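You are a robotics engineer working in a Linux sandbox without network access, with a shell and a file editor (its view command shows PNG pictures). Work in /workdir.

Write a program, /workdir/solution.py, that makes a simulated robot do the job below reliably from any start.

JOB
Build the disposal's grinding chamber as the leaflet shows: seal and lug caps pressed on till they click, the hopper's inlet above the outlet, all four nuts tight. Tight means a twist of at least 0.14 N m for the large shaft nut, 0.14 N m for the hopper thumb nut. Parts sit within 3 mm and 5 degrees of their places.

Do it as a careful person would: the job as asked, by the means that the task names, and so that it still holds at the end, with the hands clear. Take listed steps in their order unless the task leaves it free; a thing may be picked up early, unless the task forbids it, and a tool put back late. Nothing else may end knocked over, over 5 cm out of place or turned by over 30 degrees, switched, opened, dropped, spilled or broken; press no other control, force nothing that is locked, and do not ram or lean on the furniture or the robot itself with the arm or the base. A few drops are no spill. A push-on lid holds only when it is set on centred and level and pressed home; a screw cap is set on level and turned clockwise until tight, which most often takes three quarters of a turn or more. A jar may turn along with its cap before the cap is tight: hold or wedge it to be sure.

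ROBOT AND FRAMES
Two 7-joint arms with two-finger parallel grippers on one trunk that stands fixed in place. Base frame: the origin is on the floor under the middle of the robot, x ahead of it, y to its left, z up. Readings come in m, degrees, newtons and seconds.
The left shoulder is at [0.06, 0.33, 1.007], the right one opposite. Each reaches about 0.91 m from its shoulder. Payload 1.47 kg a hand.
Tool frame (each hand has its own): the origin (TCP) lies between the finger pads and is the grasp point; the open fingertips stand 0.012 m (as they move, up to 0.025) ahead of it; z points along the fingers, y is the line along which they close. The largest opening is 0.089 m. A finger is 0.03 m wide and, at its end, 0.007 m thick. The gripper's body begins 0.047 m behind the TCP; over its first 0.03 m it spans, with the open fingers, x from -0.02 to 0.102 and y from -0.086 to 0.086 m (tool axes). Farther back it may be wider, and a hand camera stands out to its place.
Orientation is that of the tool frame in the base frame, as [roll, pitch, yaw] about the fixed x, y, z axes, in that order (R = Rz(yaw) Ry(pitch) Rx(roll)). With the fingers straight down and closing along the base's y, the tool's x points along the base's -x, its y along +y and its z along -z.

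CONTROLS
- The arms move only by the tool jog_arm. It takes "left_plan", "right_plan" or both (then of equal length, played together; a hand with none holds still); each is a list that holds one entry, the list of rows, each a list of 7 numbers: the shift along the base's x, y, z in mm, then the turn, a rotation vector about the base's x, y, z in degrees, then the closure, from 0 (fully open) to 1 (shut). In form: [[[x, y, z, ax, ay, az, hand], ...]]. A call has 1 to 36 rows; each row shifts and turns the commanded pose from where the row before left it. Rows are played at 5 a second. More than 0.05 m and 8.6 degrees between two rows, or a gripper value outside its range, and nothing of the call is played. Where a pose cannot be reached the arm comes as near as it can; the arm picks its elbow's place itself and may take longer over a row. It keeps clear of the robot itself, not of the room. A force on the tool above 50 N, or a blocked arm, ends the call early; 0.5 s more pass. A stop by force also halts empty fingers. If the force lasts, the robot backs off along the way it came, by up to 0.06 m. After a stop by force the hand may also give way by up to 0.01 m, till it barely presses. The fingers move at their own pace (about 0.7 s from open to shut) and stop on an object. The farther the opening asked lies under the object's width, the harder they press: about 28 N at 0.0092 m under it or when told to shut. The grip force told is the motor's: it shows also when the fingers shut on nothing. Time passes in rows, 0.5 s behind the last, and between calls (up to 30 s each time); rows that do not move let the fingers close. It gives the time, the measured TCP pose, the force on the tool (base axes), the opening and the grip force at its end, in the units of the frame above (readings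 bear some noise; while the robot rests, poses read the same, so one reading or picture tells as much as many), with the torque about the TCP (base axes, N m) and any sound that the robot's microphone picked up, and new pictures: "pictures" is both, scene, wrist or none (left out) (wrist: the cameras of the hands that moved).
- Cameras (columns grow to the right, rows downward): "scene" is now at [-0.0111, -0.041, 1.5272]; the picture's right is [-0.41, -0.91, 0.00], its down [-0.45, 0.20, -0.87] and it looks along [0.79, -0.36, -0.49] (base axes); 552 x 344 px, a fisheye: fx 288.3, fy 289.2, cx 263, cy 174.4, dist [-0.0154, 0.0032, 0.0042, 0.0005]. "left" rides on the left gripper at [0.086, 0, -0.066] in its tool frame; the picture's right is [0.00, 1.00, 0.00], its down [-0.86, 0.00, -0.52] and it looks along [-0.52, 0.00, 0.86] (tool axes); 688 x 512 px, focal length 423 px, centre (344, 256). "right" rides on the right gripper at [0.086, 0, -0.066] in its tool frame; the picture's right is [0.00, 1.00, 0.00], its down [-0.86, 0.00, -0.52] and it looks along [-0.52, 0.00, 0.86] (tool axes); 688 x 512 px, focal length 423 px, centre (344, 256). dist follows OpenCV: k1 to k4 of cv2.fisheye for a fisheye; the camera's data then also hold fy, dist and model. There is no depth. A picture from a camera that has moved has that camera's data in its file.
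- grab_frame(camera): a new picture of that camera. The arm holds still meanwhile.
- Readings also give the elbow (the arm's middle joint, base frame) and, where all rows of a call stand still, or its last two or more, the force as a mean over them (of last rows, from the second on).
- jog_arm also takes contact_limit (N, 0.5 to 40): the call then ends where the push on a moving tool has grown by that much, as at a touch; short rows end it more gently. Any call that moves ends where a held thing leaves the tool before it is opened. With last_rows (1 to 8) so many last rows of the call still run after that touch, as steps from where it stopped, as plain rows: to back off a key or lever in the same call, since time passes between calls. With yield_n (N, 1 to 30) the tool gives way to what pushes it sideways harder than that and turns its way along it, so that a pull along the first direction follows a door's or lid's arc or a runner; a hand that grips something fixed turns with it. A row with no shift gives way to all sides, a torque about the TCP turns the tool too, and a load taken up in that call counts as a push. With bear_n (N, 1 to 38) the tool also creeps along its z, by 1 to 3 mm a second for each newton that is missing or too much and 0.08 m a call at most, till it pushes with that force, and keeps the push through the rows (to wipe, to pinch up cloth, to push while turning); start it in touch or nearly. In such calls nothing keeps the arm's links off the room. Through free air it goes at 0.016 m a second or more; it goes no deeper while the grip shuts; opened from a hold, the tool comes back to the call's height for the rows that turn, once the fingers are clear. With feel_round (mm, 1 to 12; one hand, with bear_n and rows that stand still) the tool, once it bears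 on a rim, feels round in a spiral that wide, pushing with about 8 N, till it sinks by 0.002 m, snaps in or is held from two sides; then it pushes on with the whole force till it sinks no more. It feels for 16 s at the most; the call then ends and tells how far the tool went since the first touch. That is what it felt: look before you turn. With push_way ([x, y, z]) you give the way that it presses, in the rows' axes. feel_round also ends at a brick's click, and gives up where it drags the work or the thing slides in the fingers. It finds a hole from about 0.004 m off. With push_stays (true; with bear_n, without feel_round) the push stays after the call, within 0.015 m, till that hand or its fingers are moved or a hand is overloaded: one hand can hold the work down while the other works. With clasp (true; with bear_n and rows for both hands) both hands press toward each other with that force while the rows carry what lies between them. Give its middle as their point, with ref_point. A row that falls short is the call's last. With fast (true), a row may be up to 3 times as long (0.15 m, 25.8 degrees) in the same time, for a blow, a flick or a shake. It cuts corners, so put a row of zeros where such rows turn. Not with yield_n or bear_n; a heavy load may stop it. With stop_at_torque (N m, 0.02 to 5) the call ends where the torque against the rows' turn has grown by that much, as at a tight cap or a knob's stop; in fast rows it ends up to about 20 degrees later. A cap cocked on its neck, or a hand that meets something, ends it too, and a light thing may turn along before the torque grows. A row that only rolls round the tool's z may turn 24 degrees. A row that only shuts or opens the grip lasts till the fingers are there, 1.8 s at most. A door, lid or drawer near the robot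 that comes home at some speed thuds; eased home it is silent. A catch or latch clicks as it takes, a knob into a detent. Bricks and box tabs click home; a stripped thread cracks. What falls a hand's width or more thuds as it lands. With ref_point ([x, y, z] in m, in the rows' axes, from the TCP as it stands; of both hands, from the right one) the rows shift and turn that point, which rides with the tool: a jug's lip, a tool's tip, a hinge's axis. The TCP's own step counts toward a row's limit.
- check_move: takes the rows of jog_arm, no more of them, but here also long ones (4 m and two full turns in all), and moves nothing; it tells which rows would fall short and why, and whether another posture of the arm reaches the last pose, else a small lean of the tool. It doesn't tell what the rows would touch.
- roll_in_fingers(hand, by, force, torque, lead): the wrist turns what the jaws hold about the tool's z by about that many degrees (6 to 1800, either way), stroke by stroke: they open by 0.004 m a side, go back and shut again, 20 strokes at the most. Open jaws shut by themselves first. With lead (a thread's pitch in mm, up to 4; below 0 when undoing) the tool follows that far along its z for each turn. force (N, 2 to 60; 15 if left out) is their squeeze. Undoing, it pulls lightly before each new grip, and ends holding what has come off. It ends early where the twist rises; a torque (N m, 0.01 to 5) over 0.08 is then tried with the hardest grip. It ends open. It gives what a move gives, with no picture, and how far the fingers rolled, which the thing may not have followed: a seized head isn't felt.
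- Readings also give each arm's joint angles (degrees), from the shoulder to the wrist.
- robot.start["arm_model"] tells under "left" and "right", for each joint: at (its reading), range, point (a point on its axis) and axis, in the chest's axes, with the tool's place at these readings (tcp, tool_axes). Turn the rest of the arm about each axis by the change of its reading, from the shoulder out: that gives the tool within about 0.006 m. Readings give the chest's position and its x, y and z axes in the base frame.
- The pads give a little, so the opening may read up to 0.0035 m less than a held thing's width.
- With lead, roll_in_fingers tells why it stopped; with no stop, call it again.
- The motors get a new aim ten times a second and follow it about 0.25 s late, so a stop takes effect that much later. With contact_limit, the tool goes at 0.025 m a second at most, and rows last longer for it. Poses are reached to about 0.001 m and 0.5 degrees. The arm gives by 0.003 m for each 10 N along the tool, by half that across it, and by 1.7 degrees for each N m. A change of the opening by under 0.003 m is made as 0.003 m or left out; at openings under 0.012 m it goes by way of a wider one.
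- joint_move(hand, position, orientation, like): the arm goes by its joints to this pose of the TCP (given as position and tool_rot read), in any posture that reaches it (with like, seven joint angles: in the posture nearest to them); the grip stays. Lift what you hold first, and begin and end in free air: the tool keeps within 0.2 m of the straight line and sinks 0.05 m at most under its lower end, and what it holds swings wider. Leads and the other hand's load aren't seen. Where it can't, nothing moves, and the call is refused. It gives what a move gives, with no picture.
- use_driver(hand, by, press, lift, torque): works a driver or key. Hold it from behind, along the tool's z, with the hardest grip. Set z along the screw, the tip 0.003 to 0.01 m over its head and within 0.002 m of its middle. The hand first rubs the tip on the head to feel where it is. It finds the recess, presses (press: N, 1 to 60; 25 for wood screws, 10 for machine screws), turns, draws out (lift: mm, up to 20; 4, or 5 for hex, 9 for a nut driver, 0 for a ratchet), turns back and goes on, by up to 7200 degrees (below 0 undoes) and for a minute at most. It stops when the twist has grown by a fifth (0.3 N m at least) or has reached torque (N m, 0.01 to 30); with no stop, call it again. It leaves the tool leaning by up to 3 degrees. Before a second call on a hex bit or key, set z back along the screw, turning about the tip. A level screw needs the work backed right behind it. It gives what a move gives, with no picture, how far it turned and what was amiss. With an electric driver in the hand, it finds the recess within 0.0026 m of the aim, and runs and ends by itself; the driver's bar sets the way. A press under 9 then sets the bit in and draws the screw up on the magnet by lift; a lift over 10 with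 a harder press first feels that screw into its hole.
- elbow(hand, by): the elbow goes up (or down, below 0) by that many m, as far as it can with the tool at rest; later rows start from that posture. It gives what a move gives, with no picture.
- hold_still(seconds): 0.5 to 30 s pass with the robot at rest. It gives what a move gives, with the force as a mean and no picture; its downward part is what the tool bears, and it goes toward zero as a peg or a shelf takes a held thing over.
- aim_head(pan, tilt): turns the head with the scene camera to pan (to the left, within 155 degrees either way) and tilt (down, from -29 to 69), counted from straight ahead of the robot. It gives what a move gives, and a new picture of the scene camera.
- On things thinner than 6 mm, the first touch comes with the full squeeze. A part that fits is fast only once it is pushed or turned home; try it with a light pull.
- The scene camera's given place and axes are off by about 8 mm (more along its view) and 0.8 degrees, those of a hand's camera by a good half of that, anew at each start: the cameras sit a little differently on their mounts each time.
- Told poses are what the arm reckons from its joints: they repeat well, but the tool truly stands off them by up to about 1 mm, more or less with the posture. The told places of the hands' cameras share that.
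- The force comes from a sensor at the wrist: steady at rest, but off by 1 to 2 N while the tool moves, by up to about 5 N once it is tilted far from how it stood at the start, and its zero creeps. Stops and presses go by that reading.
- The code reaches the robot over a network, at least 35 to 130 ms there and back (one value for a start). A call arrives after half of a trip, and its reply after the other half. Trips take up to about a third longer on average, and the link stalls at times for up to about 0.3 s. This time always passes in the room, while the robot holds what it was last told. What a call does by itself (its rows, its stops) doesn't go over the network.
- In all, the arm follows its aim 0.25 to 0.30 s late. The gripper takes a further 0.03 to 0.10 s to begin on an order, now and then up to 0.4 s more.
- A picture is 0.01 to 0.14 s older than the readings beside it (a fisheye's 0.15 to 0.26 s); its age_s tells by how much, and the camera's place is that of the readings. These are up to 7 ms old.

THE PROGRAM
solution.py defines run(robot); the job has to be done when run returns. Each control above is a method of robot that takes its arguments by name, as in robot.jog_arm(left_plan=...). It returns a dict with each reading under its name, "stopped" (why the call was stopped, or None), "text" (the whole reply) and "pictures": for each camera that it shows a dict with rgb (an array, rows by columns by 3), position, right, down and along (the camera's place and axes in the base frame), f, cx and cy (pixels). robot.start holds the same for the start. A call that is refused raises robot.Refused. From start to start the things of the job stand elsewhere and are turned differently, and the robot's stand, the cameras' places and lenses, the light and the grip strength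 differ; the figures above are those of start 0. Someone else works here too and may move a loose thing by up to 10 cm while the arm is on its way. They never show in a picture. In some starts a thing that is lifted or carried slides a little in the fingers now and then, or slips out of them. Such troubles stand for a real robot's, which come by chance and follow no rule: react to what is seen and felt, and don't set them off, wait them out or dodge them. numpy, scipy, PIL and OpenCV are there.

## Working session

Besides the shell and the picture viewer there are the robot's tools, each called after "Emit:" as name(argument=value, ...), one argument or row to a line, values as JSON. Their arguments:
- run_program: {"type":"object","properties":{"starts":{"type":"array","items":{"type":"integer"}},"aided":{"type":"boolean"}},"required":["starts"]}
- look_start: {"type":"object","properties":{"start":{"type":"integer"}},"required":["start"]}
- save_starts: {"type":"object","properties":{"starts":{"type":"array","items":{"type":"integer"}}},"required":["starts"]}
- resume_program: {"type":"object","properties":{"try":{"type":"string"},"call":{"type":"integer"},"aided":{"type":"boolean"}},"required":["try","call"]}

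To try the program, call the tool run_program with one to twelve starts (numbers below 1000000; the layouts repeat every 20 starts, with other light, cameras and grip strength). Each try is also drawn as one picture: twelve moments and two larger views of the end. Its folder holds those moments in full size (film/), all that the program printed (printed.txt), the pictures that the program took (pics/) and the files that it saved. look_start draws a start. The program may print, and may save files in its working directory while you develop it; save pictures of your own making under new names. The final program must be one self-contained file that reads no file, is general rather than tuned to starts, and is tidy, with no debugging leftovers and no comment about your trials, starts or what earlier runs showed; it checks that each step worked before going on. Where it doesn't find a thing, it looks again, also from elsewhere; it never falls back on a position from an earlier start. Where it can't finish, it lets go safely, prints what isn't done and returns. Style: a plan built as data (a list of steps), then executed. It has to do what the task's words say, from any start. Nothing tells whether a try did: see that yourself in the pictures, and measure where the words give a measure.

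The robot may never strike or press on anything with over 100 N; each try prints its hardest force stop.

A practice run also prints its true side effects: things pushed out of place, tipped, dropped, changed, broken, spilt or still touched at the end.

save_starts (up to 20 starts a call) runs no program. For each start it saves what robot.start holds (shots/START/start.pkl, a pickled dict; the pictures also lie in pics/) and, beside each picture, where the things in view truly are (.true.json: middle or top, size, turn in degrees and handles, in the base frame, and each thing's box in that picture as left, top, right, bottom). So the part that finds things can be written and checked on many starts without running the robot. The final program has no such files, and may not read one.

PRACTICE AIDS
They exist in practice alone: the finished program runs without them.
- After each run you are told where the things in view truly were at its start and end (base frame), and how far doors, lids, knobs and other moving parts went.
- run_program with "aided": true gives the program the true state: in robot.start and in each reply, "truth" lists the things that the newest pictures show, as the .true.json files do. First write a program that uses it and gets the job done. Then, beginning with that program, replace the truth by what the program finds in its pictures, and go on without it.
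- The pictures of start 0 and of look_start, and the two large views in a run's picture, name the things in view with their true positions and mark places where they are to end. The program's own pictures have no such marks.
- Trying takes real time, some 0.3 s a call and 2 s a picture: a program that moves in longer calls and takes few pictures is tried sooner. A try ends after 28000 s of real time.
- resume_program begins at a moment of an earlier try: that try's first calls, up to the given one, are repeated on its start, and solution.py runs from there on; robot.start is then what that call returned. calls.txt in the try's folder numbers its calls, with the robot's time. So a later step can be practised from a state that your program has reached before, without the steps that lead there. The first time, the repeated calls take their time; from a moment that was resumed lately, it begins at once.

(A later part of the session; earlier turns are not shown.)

```bash
cd /workdir; ls; ls dev | head -80; wc -l src/*.py; grep -n "def " src/g_build.py
```

```text
dev
pics
runs
shots
solution.py
src
start0
ba.py
base.py
blk.py
build.py
calls.py
crop.py
e1.py
ed.py
eng.py
env.py
exp.py
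g2.py
g3.py
g4.py
g5.py
gdata.py
geo2.py
gf.py
gt.py
gv.py
head.py
kin.py
lay.py
lay2.py
lg.py
lib.py
lk.py
lp.py
m1.py
m2.py
m3.py
m4.py
m5.py
mock.py
mont.py
mt.py
o.sh
ortho.py
pp.sh
res.py
sl.py
sv.py
t1.py
t10.py
t11.py
t2.py
t20.py
t21.py
t22.py
t23.py
t24.py
t25.py
t26.py
t27.py
t28.py
t3.py
t4.py
t5.py
t6.py
t7.py
t8.py
t9.py
t_kin.py
tipa.py
tipm.py
tr.py
x_gask.py
x_log.py
x_push.py
x_survey.py
x_tip.py
x_tip2.py
  203 src/a_geometry.py
  164 src/b_catalogue.py
  158 src/c_vision.py
  194 src/d_arm.py
  302 src/e_bench.py
  236 src/f_work.py
  483 src/g_build.py
 1740 total
12:    def __init__(self, arm, grip, pitch, seat, height, low, high):
18:    def roll(self, angle, opening):
22:    def wind_back(self):
29:    def run_down(self):
45:    def tighten(self):
61:    def screw(self):
88:    def __str__(self):
91:    def do(self, builder):
102:    def __str__(self):
120:    def __str__(self):
123:    def do(self, builder):
128:    def __init__(self, robot):
133:    def carry_out(self, step):
144:    def release(self, step):
151:    def recover(self, step):
159:    def withdraw(self, step):
168:    def guide(self, step):
171:    def seat(self, step):
175:    def height(self, step):
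178:    def over_seat(self, step):
181:    def seated(self, step):
185:    def examine(self, thing, view, turns=(0,)):
191:    def track(self, guide, view):
203:    def sight(self, guide, view):
207:    def locate(self, arm, step):
225:    def mount(self, step):
236:    def put_on(self, step):
253:    def fetch(self, step, goal, lift, facing):
261:    def take_again(self, step, goal, lift, facing):
274:    def insert(self, arm, step):
275:        def lower(limit):
301:    def press(self, arm, step):
317:    def strokes(self, step):
333:    def true_up(self):
353:    def twiddle(self, arm, part, pivot, angle):
365:    def needs(self, motor):
371:    def comfortable(self, motors, margin):
379:    def draw_motor(self):
397:    def pull(self, arm, shift):
415:    def return_motor(self):
423:    def push(self, ahead, distance):
445:    def clear_hands(self):
473:def run(robot):
```

```bash
cd /workdir; cat src/g_build.py
```

```text
# ---------------------------------------------------------------- screwing a nut on

SNUG, ENOUGH, TIGHT = 0.11, 0.16, 0.2     # N m; the job asks for 0.14
GIVE = 0.06                     # mm that the hand yields between strokes for each newton that pushes it aside


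class Wrench:
    """A hand that turns a nut on its thread, stroke by stroke between two azimuths."""

    def __init__(self, arm, grip, pitch, seat, height, low, high):
        self.arm, self.grip, self.pitch = arm, grip, pitch
        self.seat, self.height = seat, height       # the height of the seat, and that of the nut over it as its turns tell
        self.middle, self.span = (low + high) / 2, high - low
        self.wide = grip.width + 5

    def roll(self, angle, opening):
        count = int(abs(angle) / 23) + 1
        return [self.arm.row(self.pitch * angle / count / 360 * UP, angle / count * UP, opening)] * count + [self.arm.row(opening=opening)]

    def wind_back(self):
        arm = self.arm
        level_with_nut = self.seat + max(0, self.height) + self.grip.tips + fingertips(self.grip.width)
        shift = [*arm.reading("force")[:2] * GIVE, level_with_nut - arm.pose[2, 3]]
        return [arm.row(opening=self.wide), arm.row(shift, opening=self.wide),
                *self.roll(self.span / 2 - wrap(yaw_of(arm.pose) - self.middle), self.wide)]

    def run_down(self):
        """Makes a few quick strokes, and tells whether the nut has come snug."""
        arm = self.arm
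        arm.asked = self.grip.width - 4
        rows, onward = self.wind_back(), [arm.row(), *self.roll(-self.span, arm.asked)]
        again = [arm.row(opening=self.wide), *self.roll(self.span, self.wide), *onward]
        repeats = (ROWS - 1 - len(rows) - len(onward)) // len(again)
        stopped = arm.play([*rows, *onward, *again * repeats, arm.row()], stop_at_torque=SNUG)
        print(f"[{self.height:.1f} M{arm.reading('moment')[2]:.2f} F{norm(arm.reading('force')):.0f}]" if stopped else ".", end="")  # dbg
        if stopped and "torque" not in stopped:
            raise Trouble(stopped)
        if not stopped and not arm.grips:
            raise Trouble("the nut is not between the fingers")
        self.height -= self.pitch * self.span * (repeats + 1) / (1 + bool(stopped)) / 360
        return bool(stopped)

    def tighten(self):
        """Turns on in small steps, and tells the greatest twist that was read at rest."""
        arm = self.arm
        arm.play(self.wind_back())
        zero, most = arm.reading("moment")[2], 0.0
        arm.open_to(self.grip.width - 12)
        print("{", end="")  # dbg
        for _ in range(int(min(self.span, 60) / 3)):
            arm.play([arm.row(turn=-3 * UP)])
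            most = max(most, arm.reading("moment")[2] - zero)
            print(round(100 * (arm.reading("moment")[2] - zero)), end=" ")  # dbg
            if most >= TIGHT:
                break
        print("}", end="")  # dbg
        return most

    def screw(self):
        self.arm.play([self.arm.row(-0.5 * UP), *self.roll(-self.span, self.arm.asked)], stop_at_torque=2 * SNUG)
        while self.height > -6 * self.pitch:
            if self.run_down():
                for wanted in (TIGHT, TIGHT, ENOUGH, ENOUGH):
                    if (twist := self.tighten()) >= wanted:
                        print(" stroke", round(self.span))  # dbg
                        return
                    if twist < SNUG / 2:
                        break
        raise Trouble("the nut does not get tight")


# ---------------------------------------------------------------- the steps

SEATED = 2.5                    # the job allows 3
SHAFT_GRIP = Grip(12.4, 12, slack=16)


@dataclass
class Survey:
    """Find a tray to one side of the motor, and its parts."""
    side: float
    tray: Kind
    parts: list
    attempts = 2

    def __str__(self):
        return f"finding the {self.tray.name}"

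    def do(self, builder):
        builder.survey(self.side, self.tray, self.parts)


@dataclass
class Chore:
    """Something that is done to the motor as a whole."""
    text: str
    do: object
    attempts = 3

    def __str__(self):
        return self.text


@dataclass
class Mount:
    """Put a part on. Heights count from its seat, which is given in the frame of the motor or of the fitted `guide`."""
    kind: Kind
    seat: np.ndarray
    entry: float                # the height at which it begins to slide over something
    rests: float = 0.0          # the height up to which it may stay before it is pressed, screwed or let fall
    guide: Kind = MOTOR
    snaps: float = 0.0          # the force with which it is pressed on till it clicks
    pitch: float = 0.0          # of its thread
    drop: float = 0.0           # the height at which the fingers have to let it go
    blind: bool = False         # whether it hides its seat, which is then looked at beforehand
    attempts = 8

    def __str__(self):
        return f"fitting a {self.kind.name}"

    def do(self, builder):
        builder.mount(self)


class Builder(Mover):
    def __init__(self, robot):
        super().__init__(robot)
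        self.home = None                        # where the motor stood, if it has been drawn nearer
        self.part, self.tight = None, False     # the part that is being fitted, and whether it has been screwed tight

    def carry_out(self, step):
        """Does a step. After a mishap it frees the hand, looks where things are now, and goes on from there."""
        for attempt in range(step.attempts):
            try:
                if attempt:
                    self.recover(step)
                return step.do(self)
            except Trouble as trouble:
                print(f"While {step}: {trouble}.")
        raise Trouble("it went wrong too often")

    def release(self, step):
        """Frees the hand that was at work. A part that is down on its seat stays there."""
        if arm := self.active:
            if arm.load and self.over_seat(step) and self.height(step) <= step.rests + 2:
                arm.load = None
            self.free_hand(arm)

    def recover(self, step):
        self.release(step)
        near = self.part and apart(self.part.pose, self.seat(step)) < 60
        if self.motor:
            self.relocate(self.motor, self.main)
        if self.part and not (near and self.locate(self.main, step)):
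            self.retrieve(self.part)

    def withdraw(self, step):
        try:
            self.release(step)
            self.clear_hands()
        except Trouble as trouble:
            print(f"The hands are not clear: {trouble}.")

    # where the part is to go

    def guide(self, step):
        return next(thing for thing in (self.motor, *self.fitted) if thing.kind is step.guide)

    def seat(self, step):
        guide = self.guide(step)
        return (guide.pose if guide.kind.period else frame(guide.place, self.motor.pose[:3, :3])) @ step.seat

    def height(self, step):
        return self.part.place[2] - self.seat(step)[2, 3]

    def over_seat(self, step):
        return apart(self.part.pose, self.seat(step)) < SEATED

    def seated(self, step):
        fast = any(arm.clicked for arm in self.arms) if step.snaps else self.tight or not step.pitch
        return fast and self.over_seat(step) and self.height(step) < SEATED + step.drop

    def examine(self, thing, view, turns=(0,)):
        """A thing that has hardly moved, as a picture shows it; it may have made one of the turns."""
        slack, others = [1, 1, 0.5, 0, 0, 2 * bool(thing.kind.period)], self.things(thing)
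        starts = [thing.pose @ level(yaw=turn) for turn in turns] + search(thing.kind, view, thing.place, 6, [yaw_of(thing.pose)])[:1]
        return max((fit(thing.kind, pose, [view], slack, others, (4, 3, 2, 1.5, 1, 1)) for pose in starts), key=lambda seen: seen.score)

    def track(self, guide, view):
        """Updates the pose of the motor or a fitted part from a picture, and tells whether it is still about where it was."""
        seen = self.examine(guide, view, (-7, -3.5, 0, 3.5, 7) if guide.kind is FLYWHEEL else (0,))
        print("  track", guide.kind.name.split()[-1], (seen.place - guide.place).round(1), round(wrap(yaw_of(seen.pose) - yaw_of(guide.pose)), 1), round(seen.score, 2))  # dbg
        if seen.score < 0.4:
            return False
        riders = {MOTOR: self.fitted, FLYWHEEL: [t for t in self.fitted if t.kind in (LUG, CAP)]}.get(guide.kind, [])
        for rider in riders:
            rider.pose = seen.pose @ inv(guide.pose) @ rider.pose
        guide.pose = seen.pose
        return True

    def sight(self, guide, view):
        if not self.track(guide, view):
            raise Trouble(f"the {guide.kind.name} is no longer where it was")

    def locate(self, arm, step):
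        """Looks for the part on or over its seat, from several sides if need be, and tells whether it is there."""
        part, tilt = self.part, 5 * bool(step.drop)
        slack = [0.5, 0.5, 4, tilt, tilt, 3 * bool(part.kind.period)]
        for turn in (None, 0, 60, -60):
            view = arm.look() if turn is None else self.overlook(arm, self.seat(step)[:3, 3], 230, turn)
            self.track(self.guide(step), view)
            seat = self.seat(step)
            for height in np.arange(0, step.entry, 5):
                seen = fit(part.kind, shifted(seat, height * UP), [view], slack, self.things(part), WIDE)
                if seen.score > 0.5 and apart(seen.pose, seat) < SEATED and (part.kind.hue is None or has_colour(seen, view)):
                    print("  CONFIRM", turn or "", (seen.place - seat[:3, 3]).round(1), round(wrap(yaw_of(seen.pose) - yaw_of(seat)), 1), round(tilt_of(seen.pose), 1) or "", round(seen.score, 2))  # dbg
                    part.pose = seen.pose
                    return True
        return False

    # fitting a part

    def mount(self, step):
        if not self.part:
            self.part = min((t for t in self.loose if t.kind is step.kind), key=lambda t: apart(t.pose, self.motor.pose))
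            self.tight = self.arms[0].clicked = self.arms[1].clicked = False
        if not self.seated(step) and not (self.locate(self.put_on(step), step) and self.seated(step)):
            raise Trouble("it does not show on its seat")
        self.part.pose = level(self.part.place - self.height(step) * UP, yaw_of(self.part.pose))
        self.loose.remove(self.part)
        self.fitted.append(self.part)
        self.part = None

    def put_on(self, step):
        """Brings the part onto its seat, makes it fast and lets go. Returns the arm that did it."""
        part, strokes = self.part, self.strokes(step) if step.pitch else {}
        facing = {arm: high for arm, (_, high) in strokes.items()}
        goal, lift = shifted(self.seat(step), step.drop * UP), step.entry + HOVER - step.drop
        arm = (self.take_again if self.over_seat(step) else self.fetch)(step, goal, lift, facing)
        if not self.over_seat(step) or self.height(step) > step.rests + 2:
            self.insert(arm, step)
        if step.pitch:
            arm.load = None
            Wrench(arm, step.kind.grip, step.pitch, self.seat(step)[2, 3], self.height(step), *strokes[arm]).screw()
            self.tight = True
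        if step.snaps:
            self.press(arm, step)
        self.let_go(arm, part.kind.grip)
        return arm

    def fetch(self, step, goal, lift, facing):
        route = self.prepare(self.part, goal, lift, facing)
        if step.blind:
            self.travel(route.arm, shifted(goal @ route.give, (lift + 20) * UP), step.kind.grip.wide)
            self.sight(self.guide(step), route.arm.look())
        self.pick(self.part, route)
        return route.arm

    def take_again(self, step, goal, lift, facing):
        """Takes hold of a part that is on the way down to its seat."""
        grip, route = step.kind.grip, self.route(self.part, goal, lift, step.kind.grip.lean, facing, goal)
        if not (arm := route.arm):
            raise Trouble("it is out of reach")
        height = self.height(step)
        self.travel(arm, shifted(self.seat(step) @ route.give, max(step.entry + HOVER, height + 20) * UP), grip.wide - 2)
        self.track(self.guide(step), arm.look())
        self.take_hold(arm, shifted(self.seat(step) @ route.give, height * UP), grip)
        arm.load, arm.hold, arm.taken = self.part, inv(route.give), None
        arm.settle()
        return arm

    def insert(self, arm, step):
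        def lower(limit):
            arm.feel(shifted(arm.pose, (step.drop - 3 - self.height(step)) * UP), 1.8, limit)

        arm.clicked = False
        self.travel(arm, shifted(self.seat(step), (step.entry + HOVER) * UP) @ inv(arm.hold))
        for _ in range(2):
            self.gauge(arm, view := arm.look())
            if not step.blind:
                self.sight(self.guide(step), view)
            tool = self.seat(step) @ inv(arm.hold)
            arm.glide(shifted(tool, (step.entry + 3) * UP), 4)
            arm.feel(shifted(tool, (step.drop - 3) * UP), 1.8)
            print("  down", (self.part.place - self.seat(step)[:3, 3]).round(1), round(arm.reading("force")[2]))  # dbg
            if self.height(step) > step.rests + 1:
                lower(6)
                print("  again", (self.part.place - self.seat(step)[:3, 3]).round(1), round(arm.reading("force")[2]))  # dbg
            if self.height(step) > step.rests + 2 and arm.grips and not step.drop:
                arm.play([arm.row()] * 3, bear_n=8, feel_round=3, push_way=[0, 0, -1])
                print("  FELT", (self.part.place - self.seat(step)[:3, 3]).round(1), arm.reading("force"))  # dbg
                lower(4)
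            missed = step.blind and self.height(step) < step.rests / 2 - 2
            if self.height(step) <= step.rests + 2 and arm.grips and not missed:
                return
            arm.feel(shifted(arm.pose, (step.entry + HOVER - self.height(step)) * UP), 3, 9)
        raise Trouble("it does not go on")

    def press(self, arm, step):
        """Presses the held part on till it clicks. A soft one is let go and pressed on its top."""
        grip = step.kind.grip
        if grip.soft:
            self.let_go(arm, grip, step.kind.shape.high + 4)
            arm.open_to(grip.width - 15)
        start = arm.pose
        for more in (0, 5, 10):
            arm.feel(shifted(start, -40 * UP), 1.5, step.snaps + more)
            print("  press", more, arm.clicked, round(arm.pose[2, 3] - self.seat(step)[2, 3] - fingertips(arm.opening), 1), round(arm.reading("force")[2]))  # dbg
            if grip.soft or not arm.clicked:
                arm.play(arm.rows_to(start, 3))
            if arm.clicked:
                return
        raise Trouble("it does not click")

    def strokes(self, step):
        """For each arm that can turn a nut on its seat, the azimuths between which it can."""
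        seat, grip, strokes = self.seat(step), step.kind.grip, {}
        for arm in self.arms:
            azimuths = arm.radial(seat[:3, 3]) + np.arange(-178, 179, 4)
            tools = [frame(seat[:3, 3]) @ grasp(grip, azimuth, 0) for azimuth in azimuths]
            free = np.isfinite(self.strain(arm, tools, grip.wide - 2, step.entry + HOVER, self.things(self.part)))
            runs = np.flatnonzero(np.diff(np.r_[0, free, 0])).reshape(-1, 2)
            if len(runs) and np.diff(runs).max() > 4:
                first, last = runs[np.diff(runs).argmax()]
                middle, half = (azimuths[first] + azimuths[last - 1]) / 2, min(57, (azimuths[last - 1] - azimuths[first]) / 2)
                strokes[arm] = middle - half, middle + half
        if not strokes:
            raise Trouble("no hand has room to turn it")
        return strokes

    def true_up(self):
        """Turns the flywheel, which has play on its shaft, back by a cap, and then each lug by itself."""
        (wheel,), caps, lugs = ([t for t in self.fitted if t.kind is kind] for kind in (FLYWHEEL, CAP, LUG))
        arm = self.main
        for _ in range(8):
            view = self.overlook(arm, wheel.place, 200, wrap(yaw_of(self.motor.pose) + 90 - arm.radial(wheel.place), 180))
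            self.sight(self.motor, view)
            self.sight(wheel, view)
            for lug in lugs:
                lug.pose = self.examine(lug, view, range(-12, 13, 6)).pose
            askew = {t: wrap(yaw_of(t.pose) - yaw_of(self.motor.pose), t.kind.period) for t in (wheel, *lugs)}
            print("  askew", np.round(list(askew.values()), 1))  # dbg
            if not (thing := next((t for t in askew if abs(askew[t]) > 2.2), None)):
                return
            if thing is wheel:
                self.twiddle(arm, min(caps, key=lambda cap: apart(cap.pose, arm.pose)), wheel.place, -askew[wheel])
            else:                               # a lug swings on a little by itself
                self.twiddle(arm, thing, thing.place, -0.6 * askew[thing])
        raise Trouble("they stay askew")

    def twiddle(self, arm, part, pivot, angle):
        """Takes hold of a fitted part and turns it about a pivot."""
        grip = part.kind.grip
        tools = [level(part.place, yaw_of(self.motor.pose if part.kind is CAP else part.pose)) @ grasp(grip, azimuth, 0) for azimuth in (0, 180)]
        tool = tools[self.strain(arm, tools, grip.wide, 30, self.things()).argmin()]
        self.travel(arm, shifted(tool, 35 * UP), grip.wide)
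        self.take_hold(arm, tool, grip)
        arm.glide(level(pivot, angle) @ level(-pivot) @ arm.pose, 1)
        self.let_go(arm, grip)

    # the motor as a whole

    def needs(self, motor):
        """The arms and the places of their tools that are the hardest to reach, for a pose of the motor."""
        nuts = [(self.main, motor @ stud @ shifted(grasp(THUMB_NUT.grip, 0, 0), 35 * UP)) for stud in STUDS]
        arm = self.nearest_arm(next(t for t in self.loose if t.kind is GASKET).place)
        return nuts + [(arm, frame(motor[:3, 3] + 45 * UP) @ grasp(GASKET.grip, arm.radial(motor[:3, 3]) - 90, 0, 1))]

    def comfortable(self, motors, margin):
        fine = np.ones(len(motors), bool)
        for column in zip(*map(self.needs, motors)):
            arm = column[0][0]
            places = [pose[:3, 3] + (REACH_MARGIN + margin) * heading(arm.radial(pose[:3, 3])) for _, pose in column]
            fine &= arm.reaches([frame(place, attitude(arm.radial(place))) for place in places])
        return fine

    def draw_motor(self):
        """Pulls the motor by its shaft until the hands reach all its studs."""
        for _ in range(3):
            if self.comfortable([self.motor.pose], 2)[0]:
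                return
            back = bearing(-self.motor.place)
            shifts = np.array([far * heading(back + aside) for far in range(15, 181, 5) for aside in range(-60, 61, 6)])
            shifts = shifts[self.comfortable([shifted(self.motor.pose, shift) for shift in shifts], 10)]
            if not len(shifts):
                break
            base = Shape(*[solid for solid in MOTOR.shape.solids if solid.rough])
            gaps = np.min([self.clearance(base, [shifted(self.motor.pose, share * shift + 8 * UP) for shift in shifts],
                                          self.things(self.motor), 8) for share in (0.5, 1)], 0)
            best = (norm(shifts, axis=1) + 15 * (8 - gaps)).argmin()
            print("DRAW", shifts[best].round(), gaps[best].round())  # dbg
            self.pull(self.main, shifts[best])
        raise Trouble("the motor's studs are out of reach")

    def pull(self, arm, shift):
        grip = SHAFT_GRIP
        tools = [frame(self.motor.place) @ grasp(grip, bearing(shift) + side * turn, lean)
                 for lean in range(0, 31, 5) for turn in (90, 105, 120, 135) for side in (-1, 1)]
        costs = self.strain(arm, tools, grip.wide, 50, self.things()) + np.arange(len(tools))
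        if not np.isfinite(costs).any():
            raise Trouble("the motor is out of reach")
        on_shaft = inv(self.motor.pose) @ tools[costs.argmin()]
        self.travel(arm, shifted(self.motor.pose @ on_shaft, 50 * UP), grip.wide)
        self.sight(self.motor, arm.look())
        self.take_hold(arm, self.motor.pose @ on_shaft, grip)
        self.home = self.motor.place if self.home is None else self.home
        arm.glide(shifted(arm.pose, shift * (1 + 2 / norm(shift))), 4)
        self.let_go(arm, grip, 50)
        self.move_motor(shifted(self.motor.pose, shift))
        self.relocate(self.motor, arm)
        print("  motor", (self.motor.place - self.home).round(1), round(yaw_of(self.motor.pose), 1))  # dbg

    def return_motor(self):
        for _ in range(3):
            if self.home is None or norm(way := (self.home - self.motor.place) * (1, 1, 0)) < 25:
                return
            print("RETURN", way.round(1), round(yaw_of(self.motor.pose), 1))  # dbg
            self.push(way / norm(way), norm(way))
        raise Trouble("the motor is not back in its place")

    def push(self, ahead, distance):
        """Pushes the motor with shut fingers: low on its body so that it can't tip, and in one go, as jerks would swing the lugs."""
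        point = self.motor.place + (55 - FLANGE) * UP - 70 * ahead
        turns, leans = np.array([(turn, lean) for turn in range(-30, 31, 10) for lean in range(55, 86, 2)]).T
        tools = [frame(point - fingertips(0) * axes[:, 2], axes) for axes in map(attitude, bearing(ahead) + turns, leans)]
        costs = {arm: sum(self.strain(arm, [shifted(tool, -back * ahead) for tool in tools], 0, 0, self.things()) for back in (5, 55))
                 + abs(turns) for arm in self.arms}
        arm = min(costs, key=lambda arm: costs[arm].min() + 20 * (arm is not self.active))
        if not np.isfinite(costs[arm]).any():
            raise Trouble("no hand has room to push the motor")
        touch = tools[costs[arm].argmin()]
        print("   lean", arm.side, round(180 - tilt_of(touch)), turns[costs[arm].argmin()], np.isfinite(costs[arm]).sum(), costs[arm].min().round())  # dbg
        self.travel(arm, shifted(touch, -55 * ahead), 0)
        if arm.feel(shifted(touch, 15 * ahead), 4):
            start = arm.pose
            arm.play(arm.rows_to(shifted(start, (distance + 10) * ahead + 4 * UP), 10))
            self.move_motor(shifted(self.motor.pose, apart(arm.pose, start) * ahead))
        for _ in range(2):
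            arm.play(arm.rows_to(shifted(arm.pose, -30 * ahead), 8))
        self.relocate(self.motor, arm)
        print("  back", (self.motor.place - self.home).round(1), round(yaw_of(self.motor.pose), 1))  # dbg

    def clear_hands(self):
        for arm in self.arms:
            self.rest(arm)


# ---------------------------------------------------------------- the plan

PLAN = [
    Chore("finding the motor", Builder.find_motor),
    Survey(-90, PARTS_TRAY, [RING, FLYWHEEL, SEAL, SPACER, SHAFT_NUT, CAP, CAP, LUG, LUG, THUMB_NUT, THUMB_NUT, THUMB_NUT]),
    Survey(90, HOPPER_TRAY, [GASKET, HOPPER]),
    Chore("drawing the motor within reach", Builder.draw_motor),
    Mount(SEAL, level(), entry=50, rests=9, snaps=30),
    Mount(SPACER, level(9 * UP), entry=41),
    Mount(FLYWHEEL, level(19 * UP), entry=31),
    Mount(SHAFT_NUT, level(40 * UP), entry=10, rests=8.5, pitch=1.25),
    *[Mount(LUG, shifted(pin, 4 * UP), entry=15, guide=FLYWHEEL) for pin in PINS],
    *[Mount(CAP, shifted(pin, 13.5 * UP), entry=5.5, rests=2.5, guide=FLYWHEEL, snaps=16) for pin in PINS],
    Chore("truing up the flywheel and its lugs", Builder.true_up),
    Mount(RING, level(), entry=51),
    Mount(GASKET, level(), entry=51, rests=36.5, drop=34, guide=RING, blind=True),
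    Mount(HOPPER, level(8 * UP), entry=43, blind=True),
    *[Mount(THUMB_NUT, shifted(stud, 13 * UP), entry=13, rests=7, pitch=1.0, blind=True) for stud in STUDS],
    Chore("pushing the motor back to its place", Builder.return_motor),
    Chore("clearing the hands", Builder.clear_hands),
]


def run(robot):
    builder = Builder(robot)
    for number, step in enumerate(PLAN):
        try:
            builder.carry_out(step)
        except Exception as trouble:
            print(f"Stopped while {step}: {trouble}.")
            print("Not done: " + "; ".join(map(str, PLAN[number:])) + ".")
            builder.withdraw(step)
            return
    print("The grinding chamber is built.")
```

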